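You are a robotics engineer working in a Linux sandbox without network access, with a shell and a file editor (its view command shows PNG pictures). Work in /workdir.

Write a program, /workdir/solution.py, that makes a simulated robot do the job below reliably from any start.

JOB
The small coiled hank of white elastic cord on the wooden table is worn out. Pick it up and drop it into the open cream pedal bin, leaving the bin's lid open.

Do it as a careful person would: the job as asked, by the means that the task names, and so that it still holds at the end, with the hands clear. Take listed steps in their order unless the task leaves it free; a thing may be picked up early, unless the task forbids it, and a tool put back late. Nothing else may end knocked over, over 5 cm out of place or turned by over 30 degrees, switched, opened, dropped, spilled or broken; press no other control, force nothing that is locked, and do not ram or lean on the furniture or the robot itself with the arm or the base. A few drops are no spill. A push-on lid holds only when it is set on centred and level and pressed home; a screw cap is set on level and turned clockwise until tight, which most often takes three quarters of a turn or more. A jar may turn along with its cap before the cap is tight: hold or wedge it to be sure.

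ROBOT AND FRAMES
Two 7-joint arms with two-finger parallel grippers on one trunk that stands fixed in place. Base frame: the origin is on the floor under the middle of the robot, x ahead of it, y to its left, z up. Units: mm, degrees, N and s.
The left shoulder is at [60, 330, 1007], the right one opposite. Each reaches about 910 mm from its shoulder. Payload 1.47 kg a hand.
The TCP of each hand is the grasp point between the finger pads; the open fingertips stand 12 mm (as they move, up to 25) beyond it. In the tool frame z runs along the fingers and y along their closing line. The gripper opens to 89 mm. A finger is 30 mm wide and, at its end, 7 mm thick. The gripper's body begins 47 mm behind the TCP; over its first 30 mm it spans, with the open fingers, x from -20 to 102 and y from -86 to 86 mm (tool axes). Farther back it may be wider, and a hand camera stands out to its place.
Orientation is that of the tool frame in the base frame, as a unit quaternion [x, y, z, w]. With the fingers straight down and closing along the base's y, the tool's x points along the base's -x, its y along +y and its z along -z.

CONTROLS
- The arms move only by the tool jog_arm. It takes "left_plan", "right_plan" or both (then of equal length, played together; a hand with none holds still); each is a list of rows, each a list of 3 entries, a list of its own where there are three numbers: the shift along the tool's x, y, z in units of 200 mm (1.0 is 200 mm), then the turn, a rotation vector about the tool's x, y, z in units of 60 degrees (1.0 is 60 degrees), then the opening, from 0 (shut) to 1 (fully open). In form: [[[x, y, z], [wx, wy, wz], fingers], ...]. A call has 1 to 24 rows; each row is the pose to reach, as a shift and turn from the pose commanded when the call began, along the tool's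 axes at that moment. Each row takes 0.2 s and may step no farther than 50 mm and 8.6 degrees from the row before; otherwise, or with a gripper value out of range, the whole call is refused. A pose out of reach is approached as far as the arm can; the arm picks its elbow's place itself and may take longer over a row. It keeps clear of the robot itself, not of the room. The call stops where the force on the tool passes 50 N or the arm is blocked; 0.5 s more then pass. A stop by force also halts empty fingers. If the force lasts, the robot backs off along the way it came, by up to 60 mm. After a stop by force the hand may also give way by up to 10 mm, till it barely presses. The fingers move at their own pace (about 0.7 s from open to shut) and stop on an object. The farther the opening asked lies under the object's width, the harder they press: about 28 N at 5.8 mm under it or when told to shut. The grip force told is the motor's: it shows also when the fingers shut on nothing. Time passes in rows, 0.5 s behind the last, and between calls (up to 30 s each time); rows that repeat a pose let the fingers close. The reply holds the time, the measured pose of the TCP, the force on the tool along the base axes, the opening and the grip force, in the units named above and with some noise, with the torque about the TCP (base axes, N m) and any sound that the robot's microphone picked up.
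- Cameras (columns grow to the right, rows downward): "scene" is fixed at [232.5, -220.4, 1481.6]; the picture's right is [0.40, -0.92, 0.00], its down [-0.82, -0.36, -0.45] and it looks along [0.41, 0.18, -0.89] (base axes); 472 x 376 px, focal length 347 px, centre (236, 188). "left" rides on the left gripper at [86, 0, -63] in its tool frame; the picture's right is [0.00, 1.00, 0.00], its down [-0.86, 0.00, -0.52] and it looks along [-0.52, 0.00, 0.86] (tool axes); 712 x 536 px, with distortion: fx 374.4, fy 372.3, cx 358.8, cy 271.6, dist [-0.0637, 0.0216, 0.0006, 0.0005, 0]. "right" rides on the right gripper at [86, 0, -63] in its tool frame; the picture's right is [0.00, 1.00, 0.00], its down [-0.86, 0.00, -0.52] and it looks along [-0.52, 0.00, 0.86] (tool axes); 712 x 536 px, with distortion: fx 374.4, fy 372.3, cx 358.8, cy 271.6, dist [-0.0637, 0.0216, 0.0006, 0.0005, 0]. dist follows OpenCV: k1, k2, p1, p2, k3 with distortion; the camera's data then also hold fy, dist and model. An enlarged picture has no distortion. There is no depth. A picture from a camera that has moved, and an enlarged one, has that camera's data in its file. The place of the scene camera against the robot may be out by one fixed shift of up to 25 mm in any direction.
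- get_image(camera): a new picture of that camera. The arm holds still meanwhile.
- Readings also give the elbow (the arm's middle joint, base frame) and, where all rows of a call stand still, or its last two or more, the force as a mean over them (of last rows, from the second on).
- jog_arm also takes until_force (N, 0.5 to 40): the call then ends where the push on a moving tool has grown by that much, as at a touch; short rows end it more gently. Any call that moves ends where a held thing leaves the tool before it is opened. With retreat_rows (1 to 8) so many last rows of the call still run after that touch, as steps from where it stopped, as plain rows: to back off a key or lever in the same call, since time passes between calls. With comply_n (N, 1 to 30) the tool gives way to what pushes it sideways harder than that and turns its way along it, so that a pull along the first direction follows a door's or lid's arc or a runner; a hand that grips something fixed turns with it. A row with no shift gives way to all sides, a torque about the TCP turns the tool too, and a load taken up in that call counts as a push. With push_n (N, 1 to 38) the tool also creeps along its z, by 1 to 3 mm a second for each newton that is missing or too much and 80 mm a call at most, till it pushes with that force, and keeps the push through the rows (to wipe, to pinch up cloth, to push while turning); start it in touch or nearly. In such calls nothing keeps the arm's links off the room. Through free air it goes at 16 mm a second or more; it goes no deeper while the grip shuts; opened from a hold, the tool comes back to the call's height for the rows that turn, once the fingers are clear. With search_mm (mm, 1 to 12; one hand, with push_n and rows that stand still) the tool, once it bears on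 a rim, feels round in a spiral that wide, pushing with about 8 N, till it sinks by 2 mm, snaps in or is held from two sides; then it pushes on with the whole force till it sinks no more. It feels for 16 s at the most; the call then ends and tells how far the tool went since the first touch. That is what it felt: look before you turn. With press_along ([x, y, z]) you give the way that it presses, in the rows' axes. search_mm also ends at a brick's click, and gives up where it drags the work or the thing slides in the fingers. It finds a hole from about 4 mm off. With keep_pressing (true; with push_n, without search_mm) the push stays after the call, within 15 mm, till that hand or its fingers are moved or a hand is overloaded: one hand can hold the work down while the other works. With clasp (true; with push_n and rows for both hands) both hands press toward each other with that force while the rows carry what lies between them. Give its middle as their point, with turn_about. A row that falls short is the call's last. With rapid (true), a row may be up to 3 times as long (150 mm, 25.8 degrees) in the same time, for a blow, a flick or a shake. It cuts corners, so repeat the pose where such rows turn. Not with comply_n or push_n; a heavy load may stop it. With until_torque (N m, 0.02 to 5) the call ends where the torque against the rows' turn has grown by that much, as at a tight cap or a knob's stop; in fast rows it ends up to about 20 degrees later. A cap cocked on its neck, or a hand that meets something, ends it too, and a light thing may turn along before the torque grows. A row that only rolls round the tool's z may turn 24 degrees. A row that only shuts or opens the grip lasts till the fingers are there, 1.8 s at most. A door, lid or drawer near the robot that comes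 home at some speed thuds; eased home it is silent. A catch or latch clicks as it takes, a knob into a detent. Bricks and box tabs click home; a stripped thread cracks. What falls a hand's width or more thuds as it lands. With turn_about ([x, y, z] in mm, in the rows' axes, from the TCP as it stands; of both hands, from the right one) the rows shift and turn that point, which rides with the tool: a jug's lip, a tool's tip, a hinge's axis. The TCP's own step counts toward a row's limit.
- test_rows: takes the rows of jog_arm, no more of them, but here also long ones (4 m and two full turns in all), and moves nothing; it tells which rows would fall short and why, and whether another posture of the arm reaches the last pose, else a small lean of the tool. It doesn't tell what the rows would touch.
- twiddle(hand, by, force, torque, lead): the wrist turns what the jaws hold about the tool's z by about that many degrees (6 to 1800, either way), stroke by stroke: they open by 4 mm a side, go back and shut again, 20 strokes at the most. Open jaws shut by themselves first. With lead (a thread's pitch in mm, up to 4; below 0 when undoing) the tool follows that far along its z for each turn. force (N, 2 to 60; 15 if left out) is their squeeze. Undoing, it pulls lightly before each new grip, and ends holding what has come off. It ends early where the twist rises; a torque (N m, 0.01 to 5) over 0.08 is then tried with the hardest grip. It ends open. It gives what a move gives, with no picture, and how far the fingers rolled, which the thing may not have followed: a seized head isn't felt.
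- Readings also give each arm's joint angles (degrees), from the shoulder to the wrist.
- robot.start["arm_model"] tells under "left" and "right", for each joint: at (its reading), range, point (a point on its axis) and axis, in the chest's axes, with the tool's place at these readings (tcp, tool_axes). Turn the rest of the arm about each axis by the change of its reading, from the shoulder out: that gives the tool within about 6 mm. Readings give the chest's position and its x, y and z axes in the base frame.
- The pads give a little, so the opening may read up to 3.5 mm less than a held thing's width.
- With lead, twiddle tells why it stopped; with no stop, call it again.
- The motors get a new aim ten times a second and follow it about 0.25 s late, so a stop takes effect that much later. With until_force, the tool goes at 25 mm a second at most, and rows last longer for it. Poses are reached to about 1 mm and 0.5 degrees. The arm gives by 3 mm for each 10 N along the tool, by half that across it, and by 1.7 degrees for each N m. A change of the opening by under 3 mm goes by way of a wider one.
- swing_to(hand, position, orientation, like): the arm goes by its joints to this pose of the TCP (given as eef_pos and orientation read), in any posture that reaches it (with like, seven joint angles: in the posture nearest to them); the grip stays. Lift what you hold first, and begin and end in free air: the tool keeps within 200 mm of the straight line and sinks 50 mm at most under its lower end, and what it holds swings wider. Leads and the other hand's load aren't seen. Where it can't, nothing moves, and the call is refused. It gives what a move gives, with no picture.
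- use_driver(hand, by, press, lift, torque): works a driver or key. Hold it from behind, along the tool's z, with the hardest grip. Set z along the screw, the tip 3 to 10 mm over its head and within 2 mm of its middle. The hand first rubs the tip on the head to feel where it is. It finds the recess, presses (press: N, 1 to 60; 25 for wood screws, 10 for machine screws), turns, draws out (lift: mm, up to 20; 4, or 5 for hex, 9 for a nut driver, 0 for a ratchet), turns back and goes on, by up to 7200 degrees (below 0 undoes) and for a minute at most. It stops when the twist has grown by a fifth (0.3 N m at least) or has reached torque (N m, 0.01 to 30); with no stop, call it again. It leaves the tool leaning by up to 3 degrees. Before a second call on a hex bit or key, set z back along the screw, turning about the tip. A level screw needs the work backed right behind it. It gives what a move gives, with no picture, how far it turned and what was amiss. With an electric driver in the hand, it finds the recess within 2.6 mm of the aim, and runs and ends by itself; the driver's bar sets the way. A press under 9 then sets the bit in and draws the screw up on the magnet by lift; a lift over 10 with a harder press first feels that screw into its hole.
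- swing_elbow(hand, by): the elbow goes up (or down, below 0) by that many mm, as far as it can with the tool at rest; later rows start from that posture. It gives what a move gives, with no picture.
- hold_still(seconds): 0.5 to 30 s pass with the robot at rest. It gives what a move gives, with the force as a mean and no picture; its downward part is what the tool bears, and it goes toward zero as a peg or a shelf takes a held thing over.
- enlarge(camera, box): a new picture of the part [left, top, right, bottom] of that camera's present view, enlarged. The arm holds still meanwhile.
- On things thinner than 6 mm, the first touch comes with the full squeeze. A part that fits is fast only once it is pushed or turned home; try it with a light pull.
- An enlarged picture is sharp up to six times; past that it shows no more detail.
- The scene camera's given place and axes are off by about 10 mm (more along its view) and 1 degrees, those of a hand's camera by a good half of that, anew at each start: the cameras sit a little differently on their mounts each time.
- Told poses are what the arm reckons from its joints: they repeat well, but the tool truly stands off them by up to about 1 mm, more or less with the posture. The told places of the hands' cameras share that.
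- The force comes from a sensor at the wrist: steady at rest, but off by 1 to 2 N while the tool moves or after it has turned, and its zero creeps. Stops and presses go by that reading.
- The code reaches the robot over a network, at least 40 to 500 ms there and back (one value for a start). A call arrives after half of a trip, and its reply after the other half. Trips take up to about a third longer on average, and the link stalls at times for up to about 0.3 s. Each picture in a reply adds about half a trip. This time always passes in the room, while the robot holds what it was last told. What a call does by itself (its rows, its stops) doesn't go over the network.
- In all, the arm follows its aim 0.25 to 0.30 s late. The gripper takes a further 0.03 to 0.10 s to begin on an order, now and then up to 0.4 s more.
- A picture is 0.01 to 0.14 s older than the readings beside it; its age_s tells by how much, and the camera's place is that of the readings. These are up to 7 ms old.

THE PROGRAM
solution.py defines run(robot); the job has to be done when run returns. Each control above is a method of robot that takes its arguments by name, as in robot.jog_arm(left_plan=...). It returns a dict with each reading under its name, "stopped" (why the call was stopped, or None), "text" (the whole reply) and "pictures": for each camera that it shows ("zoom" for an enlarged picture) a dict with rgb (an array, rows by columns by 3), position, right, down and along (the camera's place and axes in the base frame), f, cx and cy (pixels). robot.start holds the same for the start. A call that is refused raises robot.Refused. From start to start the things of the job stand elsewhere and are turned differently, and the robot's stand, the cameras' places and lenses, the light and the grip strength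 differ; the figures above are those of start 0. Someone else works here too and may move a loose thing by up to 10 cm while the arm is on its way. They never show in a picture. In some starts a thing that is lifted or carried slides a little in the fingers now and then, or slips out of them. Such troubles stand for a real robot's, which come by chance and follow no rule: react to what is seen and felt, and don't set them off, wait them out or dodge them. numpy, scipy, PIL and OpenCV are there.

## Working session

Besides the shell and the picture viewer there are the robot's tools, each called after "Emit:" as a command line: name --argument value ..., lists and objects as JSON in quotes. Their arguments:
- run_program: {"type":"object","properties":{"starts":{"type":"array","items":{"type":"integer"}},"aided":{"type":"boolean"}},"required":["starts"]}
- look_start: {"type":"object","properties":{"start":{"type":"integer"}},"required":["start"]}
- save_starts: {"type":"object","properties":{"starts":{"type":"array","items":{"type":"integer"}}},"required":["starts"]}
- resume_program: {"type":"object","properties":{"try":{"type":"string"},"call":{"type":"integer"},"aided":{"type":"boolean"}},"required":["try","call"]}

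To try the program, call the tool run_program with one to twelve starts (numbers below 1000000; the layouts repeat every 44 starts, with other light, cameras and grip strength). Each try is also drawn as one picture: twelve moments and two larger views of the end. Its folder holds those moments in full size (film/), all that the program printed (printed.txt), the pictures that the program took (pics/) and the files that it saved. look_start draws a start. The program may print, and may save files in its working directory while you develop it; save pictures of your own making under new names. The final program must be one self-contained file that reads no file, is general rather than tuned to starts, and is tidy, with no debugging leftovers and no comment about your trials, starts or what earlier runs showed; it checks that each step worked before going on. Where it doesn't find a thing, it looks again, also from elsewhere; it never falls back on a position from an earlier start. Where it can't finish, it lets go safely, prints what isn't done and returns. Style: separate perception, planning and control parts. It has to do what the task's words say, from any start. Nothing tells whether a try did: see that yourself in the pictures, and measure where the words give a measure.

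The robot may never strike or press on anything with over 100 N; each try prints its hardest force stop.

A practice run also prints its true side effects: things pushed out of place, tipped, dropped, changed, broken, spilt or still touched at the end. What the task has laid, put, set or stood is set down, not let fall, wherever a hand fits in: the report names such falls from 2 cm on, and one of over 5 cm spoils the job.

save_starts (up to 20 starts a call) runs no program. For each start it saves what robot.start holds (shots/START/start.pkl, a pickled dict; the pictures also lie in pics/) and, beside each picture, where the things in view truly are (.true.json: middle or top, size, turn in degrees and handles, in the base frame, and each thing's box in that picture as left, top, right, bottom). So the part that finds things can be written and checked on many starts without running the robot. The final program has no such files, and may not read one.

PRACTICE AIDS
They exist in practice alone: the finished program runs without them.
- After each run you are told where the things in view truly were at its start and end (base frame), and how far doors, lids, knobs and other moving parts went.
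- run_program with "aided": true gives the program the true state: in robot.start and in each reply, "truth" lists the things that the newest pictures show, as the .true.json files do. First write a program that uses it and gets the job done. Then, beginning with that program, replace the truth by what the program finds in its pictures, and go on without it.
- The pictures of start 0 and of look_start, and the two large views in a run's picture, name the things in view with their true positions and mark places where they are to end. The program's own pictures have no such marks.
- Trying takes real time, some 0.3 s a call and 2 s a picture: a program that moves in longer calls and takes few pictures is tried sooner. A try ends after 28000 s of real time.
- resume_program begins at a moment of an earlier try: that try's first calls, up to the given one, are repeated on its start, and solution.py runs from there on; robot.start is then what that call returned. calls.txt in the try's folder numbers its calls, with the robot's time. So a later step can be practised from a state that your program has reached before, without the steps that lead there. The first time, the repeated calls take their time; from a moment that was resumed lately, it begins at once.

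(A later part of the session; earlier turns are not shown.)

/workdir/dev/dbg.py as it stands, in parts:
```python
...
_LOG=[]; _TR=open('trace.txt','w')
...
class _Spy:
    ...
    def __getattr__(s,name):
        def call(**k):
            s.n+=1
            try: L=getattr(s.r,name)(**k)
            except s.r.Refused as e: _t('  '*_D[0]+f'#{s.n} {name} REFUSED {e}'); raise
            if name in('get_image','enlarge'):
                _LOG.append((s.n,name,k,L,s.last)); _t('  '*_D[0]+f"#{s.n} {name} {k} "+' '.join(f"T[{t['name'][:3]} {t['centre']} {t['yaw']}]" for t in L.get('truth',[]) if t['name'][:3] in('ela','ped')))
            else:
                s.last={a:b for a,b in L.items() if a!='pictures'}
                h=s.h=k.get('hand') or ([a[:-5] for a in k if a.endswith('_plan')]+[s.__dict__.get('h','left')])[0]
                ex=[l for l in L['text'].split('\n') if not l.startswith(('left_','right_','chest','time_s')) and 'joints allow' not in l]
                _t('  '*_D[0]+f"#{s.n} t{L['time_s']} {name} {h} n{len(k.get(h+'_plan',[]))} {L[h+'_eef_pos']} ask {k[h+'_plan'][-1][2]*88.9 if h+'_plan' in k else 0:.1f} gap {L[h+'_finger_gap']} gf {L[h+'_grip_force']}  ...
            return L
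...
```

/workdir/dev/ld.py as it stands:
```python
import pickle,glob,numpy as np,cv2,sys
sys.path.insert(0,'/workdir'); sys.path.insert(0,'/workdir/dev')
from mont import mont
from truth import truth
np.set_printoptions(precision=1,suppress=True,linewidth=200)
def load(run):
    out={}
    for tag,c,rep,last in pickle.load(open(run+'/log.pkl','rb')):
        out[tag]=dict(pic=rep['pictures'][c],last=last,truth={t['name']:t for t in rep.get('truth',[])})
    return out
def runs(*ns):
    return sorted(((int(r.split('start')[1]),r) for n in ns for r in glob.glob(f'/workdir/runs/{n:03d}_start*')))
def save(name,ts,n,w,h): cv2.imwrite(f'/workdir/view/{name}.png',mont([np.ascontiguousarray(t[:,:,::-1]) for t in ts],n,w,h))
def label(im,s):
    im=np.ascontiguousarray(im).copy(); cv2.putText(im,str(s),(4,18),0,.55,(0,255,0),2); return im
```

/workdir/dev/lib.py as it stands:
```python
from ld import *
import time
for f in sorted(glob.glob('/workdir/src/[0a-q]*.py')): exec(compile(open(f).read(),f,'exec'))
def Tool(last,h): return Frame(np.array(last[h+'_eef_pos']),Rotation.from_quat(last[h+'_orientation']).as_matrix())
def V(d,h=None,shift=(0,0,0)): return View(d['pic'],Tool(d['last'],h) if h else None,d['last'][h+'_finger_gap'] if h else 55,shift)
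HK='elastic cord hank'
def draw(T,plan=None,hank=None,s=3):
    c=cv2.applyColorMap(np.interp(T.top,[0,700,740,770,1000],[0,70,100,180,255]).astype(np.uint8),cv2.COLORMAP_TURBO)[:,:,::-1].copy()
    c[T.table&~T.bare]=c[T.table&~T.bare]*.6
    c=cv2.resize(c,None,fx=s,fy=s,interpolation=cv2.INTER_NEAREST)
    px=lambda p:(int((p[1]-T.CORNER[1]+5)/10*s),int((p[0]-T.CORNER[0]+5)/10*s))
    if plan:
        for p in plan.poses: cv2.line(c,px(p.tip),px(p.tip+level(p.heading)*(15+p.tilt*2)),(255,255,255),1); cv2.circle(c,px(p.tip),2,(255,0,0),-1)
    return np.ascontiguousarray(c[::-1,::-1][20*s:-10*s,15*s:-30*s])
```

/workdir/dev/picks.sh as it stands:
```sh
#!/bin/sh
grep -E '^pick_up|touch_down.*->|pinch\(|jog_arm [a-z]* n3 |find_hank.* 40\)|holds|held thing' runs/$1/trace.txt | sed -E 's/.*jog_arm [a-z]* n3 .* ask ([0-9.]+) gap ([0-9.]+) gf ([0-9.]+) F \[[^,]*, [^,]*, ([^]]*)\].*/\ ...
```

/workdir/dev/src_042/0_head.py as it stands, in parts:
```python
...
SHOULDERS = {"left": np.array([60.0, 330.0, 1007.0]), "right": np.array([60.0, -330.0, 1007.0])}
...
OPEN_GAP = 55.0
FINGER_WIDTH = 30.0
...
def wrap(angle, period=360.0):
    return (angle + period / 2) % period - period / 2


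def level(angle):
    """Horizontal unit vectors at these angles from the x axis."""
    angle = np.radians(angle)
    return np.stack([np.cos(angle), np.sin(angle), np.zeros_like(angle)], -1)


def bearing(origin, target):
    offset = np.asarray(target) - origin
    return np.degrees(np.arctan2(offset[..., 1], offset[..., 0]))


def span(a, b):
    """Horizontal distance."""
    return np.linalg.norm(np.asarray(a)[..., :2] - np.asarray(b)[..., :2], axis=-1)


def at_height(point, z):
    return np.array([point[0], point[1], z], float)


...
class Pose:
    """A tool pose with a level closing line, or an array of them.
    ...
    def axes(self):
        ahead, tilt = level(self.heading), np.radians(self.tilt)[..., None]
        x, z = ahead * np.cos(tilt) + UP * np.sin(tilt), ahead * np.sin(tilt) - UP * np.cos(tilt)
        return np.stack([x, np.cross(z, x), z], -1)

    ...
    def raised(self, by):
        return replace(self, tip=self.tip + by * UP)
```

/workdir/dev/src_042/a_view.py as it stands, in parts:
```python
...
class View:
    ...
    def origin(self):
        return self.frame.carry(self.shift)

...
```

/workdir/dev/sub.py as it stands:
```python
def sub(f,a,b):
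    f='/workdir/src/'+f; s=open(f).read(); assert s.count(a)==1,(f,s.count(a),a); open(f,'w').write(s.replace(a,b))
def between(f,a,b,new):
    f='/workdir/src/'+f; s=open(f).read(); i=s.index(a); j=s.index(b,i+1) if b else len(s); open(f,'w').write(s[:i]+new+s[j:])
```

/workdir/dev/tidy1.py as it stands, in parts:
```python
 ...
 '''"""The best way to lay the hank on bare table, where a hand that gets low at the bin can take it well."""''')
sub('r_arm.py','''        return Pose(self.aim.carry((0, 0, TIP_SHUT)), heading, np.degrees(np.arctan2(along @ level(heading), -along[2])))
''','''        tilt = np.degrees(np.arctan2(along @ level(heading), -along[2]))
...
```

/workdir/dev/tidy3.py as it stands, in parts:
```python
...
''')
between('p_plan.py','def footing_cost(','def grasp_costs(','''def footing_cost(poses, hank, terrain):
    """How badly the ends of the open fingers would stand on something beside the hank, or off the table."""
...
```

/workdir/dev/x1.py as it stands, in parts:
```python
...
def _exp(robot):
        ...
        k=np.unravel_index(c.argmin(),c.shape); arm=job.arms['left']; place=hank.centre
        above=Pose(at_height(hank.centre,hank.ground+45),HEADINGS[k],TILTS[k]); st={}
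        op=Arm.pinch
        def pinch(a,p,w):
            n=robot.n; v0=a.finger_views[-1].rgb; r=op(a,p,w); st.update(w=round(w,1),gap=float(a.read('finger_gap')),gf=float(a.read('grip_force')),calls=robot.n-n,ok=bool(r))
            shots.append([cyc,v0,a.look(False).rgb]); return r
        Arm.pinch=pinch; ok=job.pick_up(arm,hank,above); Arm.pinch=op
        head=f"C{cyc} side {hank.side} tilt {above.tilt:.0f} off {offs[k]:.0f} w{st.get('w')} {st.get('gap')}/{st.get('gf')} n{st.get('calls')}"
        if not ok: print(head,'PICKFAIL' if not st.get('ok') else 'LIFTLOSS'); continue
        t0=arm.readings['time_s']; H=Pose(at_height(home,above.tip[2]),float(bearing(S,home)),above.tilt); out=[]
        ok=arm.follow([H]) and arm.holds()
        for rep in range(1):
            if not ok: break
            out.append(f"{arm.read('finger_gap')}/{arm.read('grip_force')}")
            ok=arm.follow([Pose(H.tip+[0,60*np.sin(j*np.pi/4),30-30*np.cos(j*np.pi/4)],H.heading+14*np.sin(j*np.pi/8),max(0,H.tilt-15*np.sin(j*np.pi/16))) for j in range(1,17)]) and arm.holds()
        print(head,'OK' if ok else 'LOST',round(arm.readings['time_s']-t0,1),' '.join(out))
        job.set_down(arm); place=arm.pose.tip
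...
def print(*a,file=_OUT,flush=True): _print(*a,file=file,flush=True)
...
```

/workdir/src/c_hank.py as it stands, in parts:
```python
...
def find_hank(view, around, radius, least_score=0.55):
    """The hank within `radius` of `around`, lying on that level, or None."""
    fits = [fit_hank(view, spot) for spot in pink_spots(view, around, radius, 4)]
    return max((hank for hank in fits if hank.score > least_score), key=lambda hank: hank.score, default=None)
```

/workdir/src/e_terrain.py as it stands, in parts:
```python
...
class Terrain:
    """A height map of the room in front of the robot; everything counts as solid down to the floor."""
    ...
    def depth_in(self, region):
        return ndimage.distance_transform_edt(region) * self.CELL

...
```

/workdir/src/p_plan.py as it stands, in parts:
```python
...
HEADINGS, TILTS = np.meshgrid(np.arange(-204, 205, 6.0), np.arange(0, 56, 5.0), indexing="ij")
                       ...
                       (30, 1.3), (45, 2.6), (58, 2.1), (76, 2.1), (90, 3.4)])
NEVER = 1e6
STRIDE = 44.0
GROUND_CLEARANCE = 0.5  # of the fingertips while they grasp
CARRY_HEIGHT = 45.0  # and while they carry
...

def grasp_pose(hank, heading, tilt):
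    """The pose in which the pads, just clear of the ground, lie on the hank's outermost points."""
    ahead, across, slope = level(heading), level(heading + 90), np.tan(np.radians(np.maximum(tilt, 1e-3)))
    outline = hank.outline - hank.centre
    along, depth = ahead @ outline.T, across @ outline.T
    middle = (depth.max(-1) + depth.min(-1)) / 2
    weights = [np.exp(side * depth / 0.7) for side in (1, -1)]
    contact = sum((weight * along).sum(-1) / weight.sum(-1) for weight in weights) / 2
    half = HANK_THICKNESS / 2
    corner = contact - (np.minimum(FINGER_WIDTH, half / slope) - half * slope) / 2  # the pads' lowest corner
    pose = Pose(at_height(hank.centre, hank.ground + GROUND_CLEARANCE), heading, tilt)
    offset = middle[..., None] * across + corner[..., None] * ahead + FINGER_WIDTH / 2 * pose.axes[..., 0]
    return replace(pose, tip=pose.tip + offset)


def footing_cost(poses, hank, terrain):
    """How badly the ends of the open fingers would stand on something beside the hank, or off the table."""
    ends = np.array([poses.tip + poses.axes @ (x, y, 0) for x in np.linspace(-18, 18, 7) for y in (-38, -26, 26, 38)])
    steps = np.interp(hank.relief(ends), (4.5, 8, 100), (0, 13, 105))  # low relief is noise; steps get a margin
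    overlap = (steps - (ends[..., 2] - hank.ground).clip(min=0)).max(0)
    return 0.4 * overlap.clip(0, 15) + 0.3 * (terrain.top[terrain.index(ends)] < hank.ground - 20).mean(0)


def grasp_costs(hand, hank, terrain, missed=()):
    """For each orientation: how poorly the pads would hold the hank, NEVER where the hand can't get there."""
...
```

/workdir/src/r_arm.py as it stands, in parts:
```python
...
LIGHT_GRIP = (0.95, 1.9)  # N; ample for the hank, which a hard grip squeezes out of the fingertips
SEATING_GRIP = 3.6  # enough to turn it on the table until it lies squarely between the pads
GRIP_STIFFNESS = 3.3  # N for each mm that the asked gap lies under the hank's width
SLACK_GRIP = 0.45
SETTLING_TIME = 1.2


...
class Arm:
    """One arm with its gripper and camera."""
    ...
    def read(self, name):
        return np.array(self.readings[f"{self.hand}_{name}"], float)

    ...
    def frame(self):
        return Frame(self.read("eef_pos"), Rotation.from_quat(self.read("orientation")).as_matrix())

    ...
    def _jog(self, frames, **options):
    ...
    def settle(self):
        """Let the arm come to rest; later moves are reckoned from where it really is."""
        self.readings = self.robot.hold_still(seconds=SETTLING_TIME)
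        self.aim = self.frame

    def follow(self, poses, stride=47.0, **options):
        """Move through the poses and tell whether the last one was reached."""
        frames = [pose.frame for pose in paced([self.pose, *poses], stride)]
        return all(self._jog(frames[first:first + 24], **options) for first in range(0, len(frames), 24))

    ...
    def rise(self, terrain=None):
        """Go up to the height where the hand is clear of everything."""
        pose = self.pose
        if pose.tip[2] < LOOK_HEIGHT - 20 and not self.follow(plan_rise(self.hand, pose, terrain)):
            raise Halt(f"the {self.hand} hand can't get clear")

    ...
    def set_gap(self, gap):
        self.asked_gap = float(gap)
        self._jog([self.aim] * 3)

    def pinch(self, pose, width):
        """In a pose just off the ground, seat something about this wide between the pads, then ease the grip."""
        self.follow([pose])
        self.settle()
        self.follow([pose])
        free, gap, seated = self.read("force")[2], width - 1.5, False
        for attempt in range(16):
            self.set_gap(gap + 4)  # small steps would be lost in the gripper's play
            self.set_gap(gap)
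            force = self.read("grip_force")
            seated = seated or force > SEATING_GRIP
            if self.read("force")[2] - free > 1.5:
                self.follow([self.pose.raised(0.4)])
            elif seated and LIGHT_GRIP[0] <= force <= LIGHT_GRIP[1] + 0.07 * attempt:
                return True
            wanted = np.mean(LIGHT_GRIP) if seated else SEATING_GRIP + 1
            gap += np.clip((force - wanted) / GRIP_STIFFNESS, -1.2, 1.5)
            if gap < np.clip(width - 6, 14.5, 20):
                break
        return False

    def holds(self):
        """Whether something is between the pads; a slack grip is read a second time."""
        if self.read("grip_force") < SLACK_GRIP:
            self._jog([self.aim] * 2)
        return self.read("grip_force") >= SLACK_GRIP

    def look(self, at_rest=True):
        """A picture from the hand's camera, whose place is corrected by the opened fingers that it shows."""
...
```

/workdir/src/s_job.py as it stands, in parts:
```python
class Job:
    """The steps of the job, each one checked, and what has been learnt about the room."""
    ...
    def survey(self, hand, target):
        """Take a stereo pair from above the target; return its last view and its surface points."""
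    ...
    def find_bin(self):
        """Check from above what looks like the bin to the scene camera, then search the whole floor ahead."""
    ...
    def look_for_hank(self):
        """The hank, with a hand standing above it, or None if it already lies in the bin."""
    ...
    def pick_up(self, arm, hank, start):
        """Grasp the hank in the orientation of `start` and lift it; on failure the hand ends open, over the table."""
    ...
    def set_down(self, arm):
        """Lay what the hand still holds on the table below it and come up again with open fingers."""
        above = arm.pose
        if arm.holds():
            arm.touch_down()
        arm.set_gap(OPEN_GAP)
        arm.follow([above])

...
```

Emit:
run_program --starts '[98]' --aided true

```text
start 98: the program crashed; ended at 160 s after 111 calls; force stops 0; side effects: elastic hank is still touched; picture: runs/046_start98/film.png
truly, at the start (base frame, mm): elastic cord hank middle [745.0, 79.0, 753.0], turned 104.0 degrees; pedal bin middle [423.0, -79.0, 172.0], turned 70.0 degrees
truly, at the end (base frame, mm): elastic cord hank middle [423.0, -79.0, 675.0], turned 180.0 degrees; pedal bin middle [423.0, -79.0, 172.0], turned 70.0 degrees; pedal bin lid middle [284.0, -29.0, 474.0], turned to 94.0 degrees (shut 0.0, open 94.0)
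truly, parts that move: pedal bin lid turns from 0 (shut) to 94 (open) degrees: 94 at the start, 94 to 94 on the way, 94 at the end
Traceback (most recent call last):
  File "solution.py", line 1197, in run
    try: _run(_Spy(robot))
         ~~~~^^^^^^^^^^^^^
  File "solution.py", line 1138, in run
    job.do()
    ~~~~~~^^
  File "solution.py", line 944, in do
    if hank is None or self.attempt(hank, plan):
                       ~~~~~~~~~~~~^^^^^^^^^^^^
  File "solution.py", line 975, in attempt
    return self.drop(arm, plan.poses)
           ~~~~~~~~~^^^^^^^^^^^^^^^^^
  File "solution.py", line 1170, in g
    try: r=f(*a,**k)
           ~^^^^^^^^
  File "solution.py", line 1100, in drop
    arrived = arm.follow(high[1:]) and arm.holds() and self.bin_still_there(arm)
                                                       ~~~~~~~~~~~~~~~~~~~~^^^^^
  File "solution.py", line 1170, in g
    try: r=f(*a,**k)
           ~^^^^^^^^
  File "solution.py", line 1116, in bin_still_there
    mouths = bin_mouths(look(), self.bin.centre, 150, 0.4)
                        ~~~~^^
  File "solution.py", line 1115, in <lambda>
    for look, tolerance in ((lambda: arm.look(at_rest=False), 25), (self.scene, 45)):
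                                     ~~~~~~~~^^^^^^^^^^^^^^^
  File "solution.py", line 914, in look
    view = View(self.robot.get_image(camera=self.hand)["pictures"][self.hand], gap=self.read("finger_gap"))
                ~~~~~~~~~~~~~~~~~~~~^^^^^^^^^^^^^^^^^^
  File "solution.py", line 1187, in call
    _LOG.append((s.n,name,k,L,s.last)); _t('  '*_D[0]+f"#{s.n} {name} {k} "+' '.join(f"T[{t['name'][:3]} {t['centre']} {t['yaw']}]" for t in L.get('truth',[]) if t['name'][:3] in('ela','ped')))
                                                                            ~~~~~~~~^^^^^^^^^^^^^^^^^^^^^^^^^^^^^^^^^^^^^^^^^^^^^^^^^^^^^^^^^^^^^^^^^^^^^^^^^^^^^^^^^^^^^^^^^^^^^^^^^^^^^^^^^^^^
  File "solution.py", line 1187, in <genexpr>
    _LOG.append((s.n,name,k,L,s.last)); _t('  '*_D[0]+f"#{s.n} {name} {k} "+' '.join(f"T[{t['name'][:3]} {t['centre']} {t['yaw']}]" for t in L.get('truth',[]) if t['name'][:3] in('ela','ped')))
                                                                                                                        ~^^^^^^^
KeyError: 'yaw'
```

```bash
cd /workdir && cat > dev/t22.py <<'E'
from lib import *
S=pickle.load(open(sys.argv[1]+'/shots.pkl','rb'))
for s in S: print(s[0],[(t['centre'],t['yaw']) for t in s[2]],s[3]['tip'],s[3]['heading'],s[5])
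save('a',[label(s[1],s[0]) for s in S[:12]],4,356,268)
E
python dev/t22.py runs/046_start98; dev/picks.sh 046_start98 | sed -E 's/Pose\([^)]*\)//g' | cut -c1-700
```

```text
1 t15 27.4 26.9 0.1 [([745.0, 79.0, 753.0], 104.0)] [743.   73.5 754. ] -96.0 [-2.7  4.1 -7.2]
1 t15 23.4 22.9 0.1 [([744.0, 79.0, 753.0], 104.0)] [743.   73.5 754. ] -96.0 [-2.7  4.1 -7.2]
1 t15 22.2 24.4 4.8 [([743.0, 78.0, 754.0], 102.0)] [743.   73.5 754. ] -96.0 [-2.7  4.1 -7.2]
1 t15 23.2 24.4 2.9 [([744.0, 78.0, 753.0], 102.0)] [743.   73.5 754. ] -96.0 [-2.7  4.1 -7.2]
1 t15 23.7 24.4 0.7 [([743.0, 78.0, 753.0], 102.0)] [743.   73.5 754. ] -96.0 [-2.7  4.1 -7.2]
1 t15 23.5 24.4 2.3 [([744.0, 78.0, 753.0], 102.0)] [743.   73.5 754. ] -96.0 [-2.7  4.1 -7.2]
1 t15 23.7 24.4 0.9 [([743.0, 78.0, 753.0], 102.0)] [743.   73.5 754. ] -96.0 [-2.7  4.1 -7.2]
1 t15 23.6 24.4 1.9 [([744.0, 78.0, 753.0], 102.0)] [743.   73.5 754. ] -96.0 [-2.7  4.1 -7.2]
2 t0 27.6 27.9 0.1 [([696.0, 3.0, 753.0], -180.0)] [692.5   2.3 750.2] -24.0 [-2.9  4.1 -7.5]
2 t0 23.6 25.2 3.5 [([696.0, 1.0, 754.0], -179.0)] [692.5   2.3 750.2] -24.0 [-2.9  4.1 -7.5]
2 t0 23.3 25.2 5.2 [([696.0, 2.0, 754.0], -180.0)] [692.5   2.3 750.2] -24.0 [-2.9  4.1 -7.5]
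2 t0 24.4 25.2 3.3 [([696.0, 1.0, 754.0], 180.0)] [692.5   2.3 750.2] -24.0 [-2.9  4.1 -7.5]
2 t0 25.0 25.2 0.1 [([696.0, 2.0, 754.0], 180.0)] [692.5   2.3 750.2] -24.0 [-2.9  4.1 -7.5]
2 t0 24.6 25.2 2.1 [([696.0, 2.0, 753.0], 180.0)] [692.5   2.3 750.2] -24.0 [-2.9  4.1 -7.5]
pick_up(left, Hank([742.1 78.2 762.2] yaw 104 side 1 sc 0.81), ) ... Hank([744.5 77.5 762.2] yaw 104 side 1 sc 0.84) touch_down(left) -> 749.7 Hank([744.1 79.8 753.2] yaw 102 side 1 sc 0.82) 27.4:26.9:0.1 23.4:22.9:0.1 26.2:26.0:0.0 22.2:24.4:4.8 27.2:26.9:0.1 23.2:24.4:2.9 27.7:27.9:0.1 23.7:24.4:0.7 27.5:27.3:0.1 23.5:24.4:2.3 27.7:27.9:0.1 23.7:24.4:0.9 27.6:27.3:0.0 23.6:24.4:1.9 pinch(left, , 24.9) -> True holds(left) -> True pick_up -> True holds(left) -> True touch_down(left) -> 749.9 55.0:54.8:0.1 
pick_up(left, Hank([692.8 5.3 754.1] yaw -178 side 1 sc 0.79), ) ... Hank([694.4 2.6 754.1] yaw 178 side 1 sc 0.83) touch_down(left) -> 749.7 Hank([694. 2.3 753.2] yaw 178 side 1 sc 0.79) 27.6:27.9:0.1 23.6:25.2:3.5 27.3:27.3:0.0 23.3:25.2:5.2 28.4:28.8:0.2 24.4:25.2:3.3 29.0:29.2:0.0 25.0:25.2:0.1 28.6:28.3:0.1 24.6:25.2:2.1 pinch(left, , 25.1) -> True holds(left) -> True pick_up -> True holds(left) -> True 
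```

View /workdir/view/a.png

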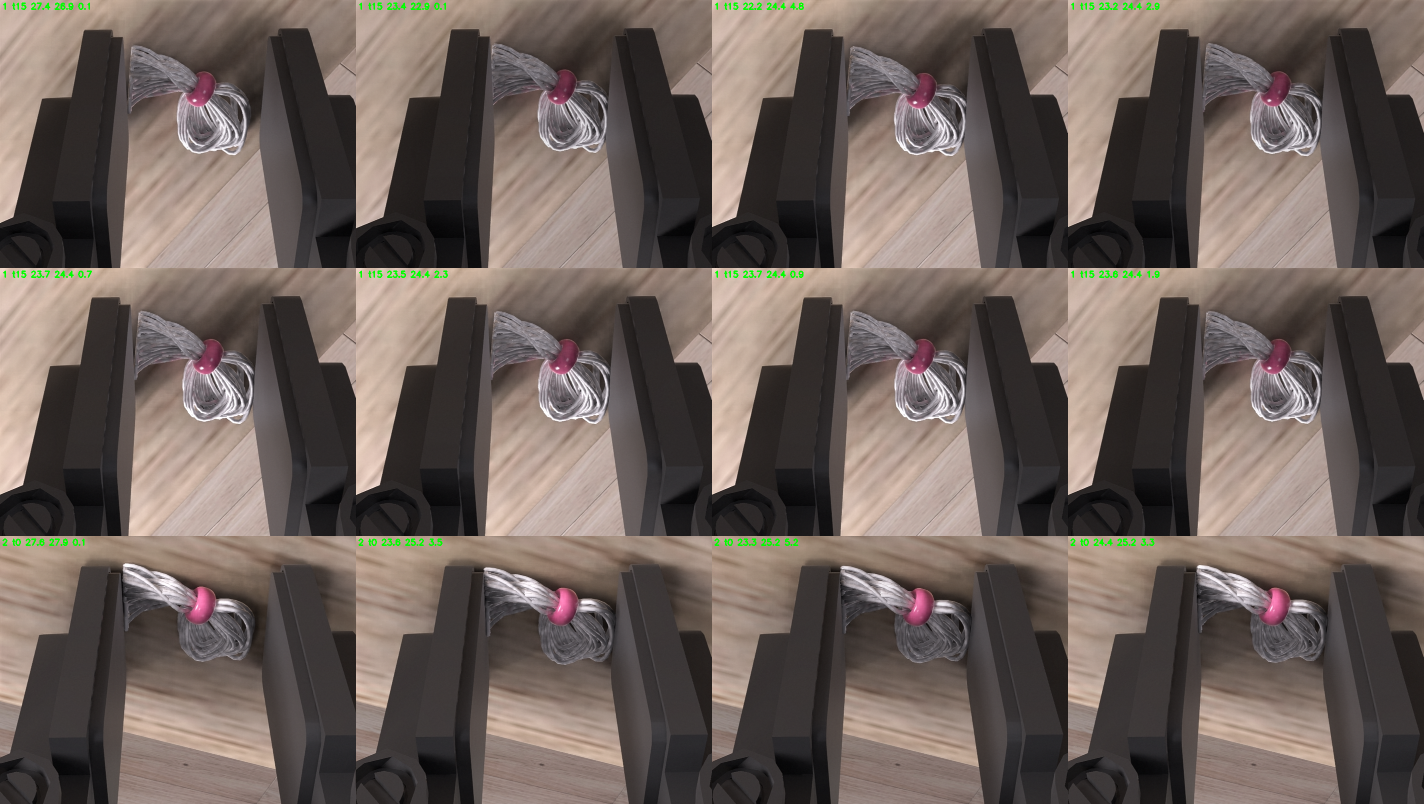

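```bash
cd /workdir && sed -i "s/{t\['yaw'\]}/{t.get('yaw')}/; s/{t\['centre'\]}/{t.get('centre')}/" dev/dbg.py
cat > dev/tidy4.py <<'E'
from sub import *
between('p_plan.py','def grasp_pose(','def footing_cost(','''def grasp_pose(hank, heading, tilt):
    """The pose just clear of the ground in which the lowest parts of the pads face the hank's outermost points."""
    ahead, across = level(heading), level(heading + 90)
    outline = hank.outline - hank.centre
    along, depth = ahead @ outline.T, across @ outline.T
    middle = (depth.max(-1) + depth.min(-1)) / 2
    weights = [np.exp(side * depth / 0.7) for side in (1, -1)]
    contact = sum((weight * along).sum(-1) / weight.sum(-1) for weight in weights) / 2
    corner = contact - np.interp(tilt, *CORNER_LEADS.T)
    pose = Pose(at_height(hank.centre, hank.ground + GROUND_CLEARANCE), heading, tilt)
    offset = middle[..., None] * across + corner[..., None] * ahead + FINGER_WIDTH / 2 * pose.axes[..., 0]
    return replace(pose, tip=pose.tip + offset)


''')
sub('p_plan.py','NEVER = 1e6\n','''# How far behind the hank's outermost points the lowest corner of the pads is set, by their tilt.
CORNER_LEADS = np.array([(0, 13.0), (5, 8.0), (15, 4.5), (30, 2.0), (45, 0.0), (55, -1.0)])
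NEVER = 1e6
''')
sub('p_plan.py','GROUND_CLEARANCE = 0.5  # of the fingertips while they grasp','GROUND_CLEARANCE = 1.5  # of the fingertips before they feel for the ground')
between('r_arm.py','    def pinch(self','    def holds(self','''    def _graze(self, free):
        """Sink in small steps until the fingertips barely touch; `free` is the upward force that is read in the air."""
        for step, most in ((-0.4, 16), (0.3, 6)):
            for _ in range(most):
                if (self.read("force")[2] - free > GRAZING_FORCE) == (step < 0):
                    break
                self._jog([self.pose.raised(step).frame] * 3)

    def pinch(self, pose, width):
        """From a pose just off the ground, seat something about this wide between the pads, then ease the grip."""
        self.follow([pose])
        self.set_gap(width + 8)
        self.settle()
        self.follow([pose])
        self.set_gap(width + 3)
        free, gap, seated = self.read("force")[2], width - 1.5, False
        self._graze(free)
        for attempt in range(16):
            self.set_gap(gap + 4)  # small steps would be lost in the gripper's play
            self.set_gap(gap)
            force = self.read("grip_force")
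            seated = seated or force > SEATING_GRIP
            if self.read("force")[2] - free > 2.5 * GRAZING_FORCE:
                self.follow([self.pose.raised(0.4)])
            elif seated and LIGHT_GRIP[0] <= force <= LIGHT_GRIP[1] + 0.07 * attempt:
                return True
            wanted = np.mean(LIGHT_GRIP) if seated else SEATING_GRIP + 1
            gap += np.clip((force - wanted) / GRIP_STIFFNESS, -1.2, 1.5)
            if gap < np.clip(width - 6, 14.5, 20):
                break
        return False

''')
sub('r_arm.py','SLACK_GRIP = 0.45\n','SLACK_GRIP = 0.45\nGRAZING_FORCE = 0.6\n')
E
python dev/tidy4.py
cat > dev/x5.py <<'E'

# ---- experiment: pick statistics by tilt and corner lead
def _exp(robot):
    global CORNER_LEADS
    base=CORNER_LEADS.copy()
    job=Job(robot); _LOG.clear()
    for arm in job.arms.values(): arm.set_gap(OPEN_GAP); arm.rise()
    job.find_bin(); place=None; hand=None; home=None; S=SHOULDERS['left']; arm=job.arms['left']; hank=None
    try:
      for cyc,(tilt,extra) in enumerate(CASES):
        CORNER_LEADS=base+(0,extra)
        if hank is None:
            job.hand,job.place=hand,place; hank=job.look_for_hank(); hand=job.hand
            T=job.terrain=Terrain(job.clouds.values(),job.bin,job.table_height)
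            if hand!='left': job.survey('left',hank.centre); hand='left'
        _LOG.clear()
        if home is None:
            d=T.depth_in(T.bare)*(span(T.cells,S)<640); home=T.cells.reshape(-1,3)[d.argmax()]; print('home',home,d.max())
        c=grasp_costs('left',hank,T)
        offs=wrap(hank.side*(HEADINGS+90-hank.yaw)-62,180)
        c=np.where(c<NEVER,np.abs(offs)+np.abs(TILTS-tilt)+np.abs(HEADINGS-bearing(S,hank.centre))/100,NEVER)
        k=np.unravel_index(c.argmin(),c.shape); place=hank.centre
        above=Pose(at_height(hank.centre,hank.ground+45),HEADINGS[k],TILTS[k]); st={}
        tail='ahead' if (hank.outline[0]-hank.centre)@level(above.heading)>0 else 'behind'
        op=Arm.pinch
        def pinch(a,p,w):
            n=robot.n; r=op(a,p,w); st.update(w=round(w,1),gap=float(a.read('finger_gap')),gf=float(a.read('grip_force')),calls=robot.n-n,ok=bool(r),z=round(a.frame.origin[2]-p.frame.origin[2],1)); return r
        Arm.pinch=pinch; ok=job.pick_up(arm,hank,above); Arm.pinch=op
        head=f"C{cyc} side {hank.side} tilt {above.tilt:.0f} extra {extra} tail {tail} off {offs[k]:.0f} w{st.get('w')} {st.get('gap')}/{st.get('gf')} z{st.get('z')} n{st.get('calls')}"
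        if not ok: print(head,'MOVED' if not st else 'PICKFAIL' if not st.get('ok') else 'LIFTLOSS'); hank=None; continue
        b=float(bearing(S,home)); hd=b+(85 if above.heading<b else -85) if cyc%4==3 else b
        H=Pose(at_height(home,above.tip[2]),hd,above.tilt)
        ok=arm.follow([H]) and arm.holds(); print(head,'OK' if ok else 'LOST')
        job.set_down(arm); place=arm.pose.tip
        hank=find_hank(arm.look(),at_height(place,job.table_height+3.5),60) if ok else None
        if hank and cyc%4==3: arm.follow([arm.pose.raised(60)])
    except Halt as e: print('halt',e)
_run=_exp
_print=print; _OUT=open('res.txt','w')
def print(*a,file=_OUT,flush=True): _print(*a,file=file,flush=True)
CASES=[(t,e) for t in (15,5,25,10,35) for e in (0,-2,2,0)]
E
./build.sh dbg dev/x5.py
```

```text
1257 solution.py
```

Emit:
run_program --starts '[98,97,11,20]'

```text
start 98: the program ran to its end; ended at 201 s after 140 calls; force stops 0; side effects: elastic hank on the floor; picture: runs/047_start98/film.png
truly, at the start (base frame, mm): elastic cord hank middle [745.0, 79.0, 753.0], turned 104.0 degrees; pedal bin middle [423.0, -79.0, 172.0], turned 70.0 degrees
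truly, at the end (base frame, mm): elastic cord hank middle [1251.0, -517.0, 3.0], turned -128.0 degrees; pedal bin middle [423.0, -79.0, 172.0], turned 70.0 degrees
truly, parts that move: pedal bin lid turns from 0 (shut) to 94 (open) degrees: 94 at the start, 94 to 94 on the way, 94 at the end

start 97: the program ran to its end; ended at 1112 s after 796 calls; force stops 0; side effects: none; picture: runs/047_start97/film.png
truly, at the start (base frame, mm): elastic cord hank middle [748.0, 154.0, 753.0], turned 166.0 degrees; pedal bin middle [569.0, -218.0, 172.0], turned 22.0 degrees
truly, at the end (base frame, mm): elastic cord hank middle [662.0, 117.0, 753.0], turned -79.0 degrees; pedal bin middle [569.0, -218.0, 172.0], turned 22.0 degrees; cotton square middle [961.0, -64.0, 763.0], its own corners [[959.0, 81.0, 764.0], [822.0, -54.0, 763.0], [958.0, -196.0, 763.0], [1097.0, -60.0, 763.0]], 100% lying open; wool pressing mat middle [967.0, -65.0, 756.0], turned -135.0 degrees
truly, parts that move: pedal bin lid turns from 0 (shut) to 94 (open) degrees: 94 at the start, 94 to 94 on the way, 94 at the end

start 11: the program ran to its end; ended at 1184 s after 818 calls; force stops 0; side effects: none; picture: runs/047_start11/film.png
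truly, at the start (base frame, mm): elastic cord hank middle [600.0, 325.0, 753.0], turned 13.0 degrees; pedal bin middle [514.0, -362.0, 172.0], turned 134.0 degrees
truly, at the end (base frame, mm): elastic cord hank middle [690.0, 431.0, 753.0], turned 122.0 degrees; pedal bin middle [514.0, -362.0, 172.0], turned 134.0 degrees; tailor's chalk middle [861.0, 582.0, 753.0], turned -70.0 degrees; cotton square middle [925.0, 84.0, 763.0], its own corners [[821.0, 185.0, 764.0], [819.0, -8.0, 763.0], [1017.0, -11.0, 763.0], [1018.0, 182.0, 763.0]], 100% lying open; wool pressing mat middle [930.0, 88.0, 756.0], turned -90.0 degrees

start 20: the program ran to its end; ended at 1236 s after 801 calls; force stops 0; side effects: none; picture: runs/047_start20/film.png
truly, at the start (base frame, mm): elastic cord hank middle [735.0, 221.0, 753.0], turned -144.0 degrees; pedal bin middle [501.0, -143.0, 172.0], turned 117.0 degrees; sponge middle [875.0, -479.0, 816.0]
truly, at the end (base frame, mm): elastic cord hank middle [644.0, 80.0, 753.0], turned -91.0 degrees; pedal bin middle [501.0, -143.0, 172.0], turned 117.0 degrees; cotton square middle [961.0, -64.0, 763.0], its own corners [[959.0, 81.0, 764.0], [822.0, -54.0, 763.0], [958.0, -196.0, 763.0], [1097.0, -60.0, 763.0]], 100% lying open; wool pressing mat middle [967.0, -65.0, 756.0], turned -135.0 degrees
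```

```bash
cd /workdir && for r in runs/047_*; do echo $r; sed 's/side //; s/tilt /t/; s/extra /e/; s/tail //' $r/res.txt; done
```

```text
runs/047_start11
home [690.  440.  747.6] 142.12670403551894
C0 1 t15 e0 behind off -2 wNone None/None zNone nNone MOVED
C1 1 t25 e-2 behind off 14 w24.9 20.4/1.2 z-1.4 n21 PICKFAIL
C2 1 t15 e2 behind off -2 w26.2 24.4/2.4 z-1.5 n32 OK
C3 1 t15 e0 behind off -2 w26.2 25.2/2.0 z-1.4 n22 OK
C4 1 t5 e0 behind off 2 w25.3 25.2/1.7 z-1.5 n26 OK
C5 1 t5 e-2 behind off -2 w25.3 25.2/2.1 z-1.5 n26 OK
C6 1 t5 e2 behind off -2 w26.2 25.2/1.8 z-1.7 n24 OK
C7 1 t5 e0 behind off -2 w26.2 25.2/1.0 z-1.4 n23 LOST
C8 1 t25 e0 behind off 0 w25.8 24.0/2.1 z-0.8 n27 OK
C9 1 t25 e-2 behind off -2 w26.2 25.2/1.9 z-1.4 n23 OK
C10 1 t25 e2 behind off -2 w26.2 24.4/1.2 z-0.7 n18 OK
C11 1 t25 e0 behind off 0 w26.2 24.8/1.4 z-1.2 n27 OK
C12 1 t10 e0 behind off 2 w25.1 25.6/2.1 z-1.5 n25 OK
C13 1 t10 e-2 behind off 0 w25.2 25.2/1.7 z-1.5 n20 OK
C14 1 t10 e2 behind off -2 w26.2 24.8/2.1 z-1.2 n29 LIFTLOSS
C15 1 t10 e0 behind off -2 w26.2 25.6/1.1 z-1.6 n20 OK
C16 1 t35 e0 behind off -2 w26.2 24.8/2.3 z-1.3 n27 OK
C17 1 t35 e-2 behind off 0 w26.2 24.8/1.5 z-1.2 n32 OK
C18 1 t35 e2 behind off -2 w26.2 24.0/2.0 z-1.5 n28 OK
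C19 1 t35 e0 behind off -2 w26.2 24.8/1.9 z-1.5 n33 OK
runs/047_start20
home [650.  90. 746.] 41.23105625617661
C0 1 t15 e0 ahead off -2 w25.3 25.1/2.2 z-1.3 n28 OK
C1 1 t15 e-2 ahead off 2 w25.2 25.1/2.0 z-1.4 n28 OK
C2 1 t15 e2 ahead off 0 w25.8 25.1/2.2 z-1.6 n29 OK
C3 1 t15 e0 ahead off 0 w25.3 25.1/2.0 z-1.5 n23 OK
C4 1 t5 e0 ahead off 2 w24.9 24.8/2.0 z-0.6 n23 OK
C5 1 t5 e-2 ahead off 2 w25.0 24.4/2.2 z0.4 n22 OK
C6 1 t5 e2 ahead off 0 w25.3 24.8/2.2 z-0.1 n21 OK
C7 1 t5 e0 ahead off 0 w25.8 21.1/1.1 z2.4 n19 PICKFAIL
C8 1 t25 e0 ahead off 2 w25.3 25.1/2.3 z-1.7 n31 OK
C9 1 t25 e-2 ahead off -2 w25.8 25.7/2.3 z-1.3 n26 OK
C10 1 t25 e2 ahead off -2 w25.8 25.1/1.3 z-1.6 n15 OK
C11 1 t25 e0 ahead off -2 w25.8 25.1/2.0 z-1.2 n26 OK
C12 1 t10 e0 ahead off 0 w25.0 24.8/1.8 z-1.6 n23 OK
C13 1 t10 e-2 ahead off -2 w25.8 20.5/0.1 z3.9 n21 PICKFAIL
C14 1 t10 e2 ahead off 0 w25.3 19.5/0.0 z1.0 n36 PICKFAIL
C15 1 t10 e0 ahead off -2 w26.2 25.1/2.0 z-0.4 n16 OK
C16 1 t35 e0 ahead off 0 w26.2 25.1/1.5 z-0.5 n17 OK
C17 1 t35 e-2 ahead off -2 w26.2 24.8/1.0 z-1.2 n21 OK
C18 1 t35 e2 ahead off 0 w26.2 25.1/2.1 z-1.4 n26 OK
C19 1 t35 e0 ahead off 0 w26.2 25.1/1.8 z-1.5 n22 OK
runs/047_start97
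home [660.  110.  746.4] 42.426406871192846
C0 1 t15 e0 ahead off 0 w25.3 24.8/1.8 z-1.6 n31 OK
C1 1 t15 e-2 ahead off -2 w25.8 25.2/2.3 z-0.7 n30 OK
C2 1 t15 e2 ahead off -2 w25.8 24.8/1.7 z-1.5 n27 OK
C3 1 t15 e0 ahead off -2 w25.8 25.2/2.0 z-1.3 n16 OK
C4 1 t5 e0 ahead off 0 w25.8 25.6/2.0 z-1.5 n19 OK
C5 1 t5 e-2 ahead off -2 w26.2 26.4/2.1 z-1.7 n27 OK
C6 1 t5 e2 ahead off -2 w26.2 26.0/1.5 z-1.5 n25 OK
C7 1 t5 e0 ahead off -2 w26.2 26.4/2.0 z-1.6 n20 OK
C8 1 t25 e0 behind off 0 w25.8 24.8/1.1 z-1.4 n18 OK
C9 1 t25 e-2 behind off -2 w26.2 25.2/1.3 z-1.6 n17 LIFTLOSS
C10 1 t25 e2 behind off 2 w25.2 24.0/1.9 z-1.4 n18 OK
C11 1 t25 e0 behind off 2 w25.3 24.0/2.0 z-1.6 n26 OK
C12 1 t10 e0 behind off 2 w25.3 25.2/1.9 z-1.5 n26 OK
C13 1 t10 e-2 behind off 2 w25.3 25.2/1.9 z-1.0 n19 OK
C14 1 t10 e2 behind off 2 w25.3 24.4/1.1 z-1.4 n19 LIFTLOSS
C15 1 t10 e0 behind off 2 w25.3 24.0/1.1 z-0.8 n17 LIFTLOSS
C16 1 t35 e0 behind off -2 w26.6 24.0/2.3 z-0.6 n26 OK
C17 1 t35 e-2 behind off 2 w26.2 24.0/2.1 z-1.7 n27 OK
C18 1 t35 e2 behind off -2 w26.2 23.6/1.0 z-1.4 n28 OK
C19 1 t35 e0 behind off 2 w25.3 24.4/2.2 z-1.7 n26 OK
runs/047_start98
home [    0.  -1000.    757.4] 0.0
C0 1 t15 e0 ahead off 0 w25.2 25.2/1.9 z-1.4 n28 LOST
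halt the hank was found neither on the table nor in the bin
```

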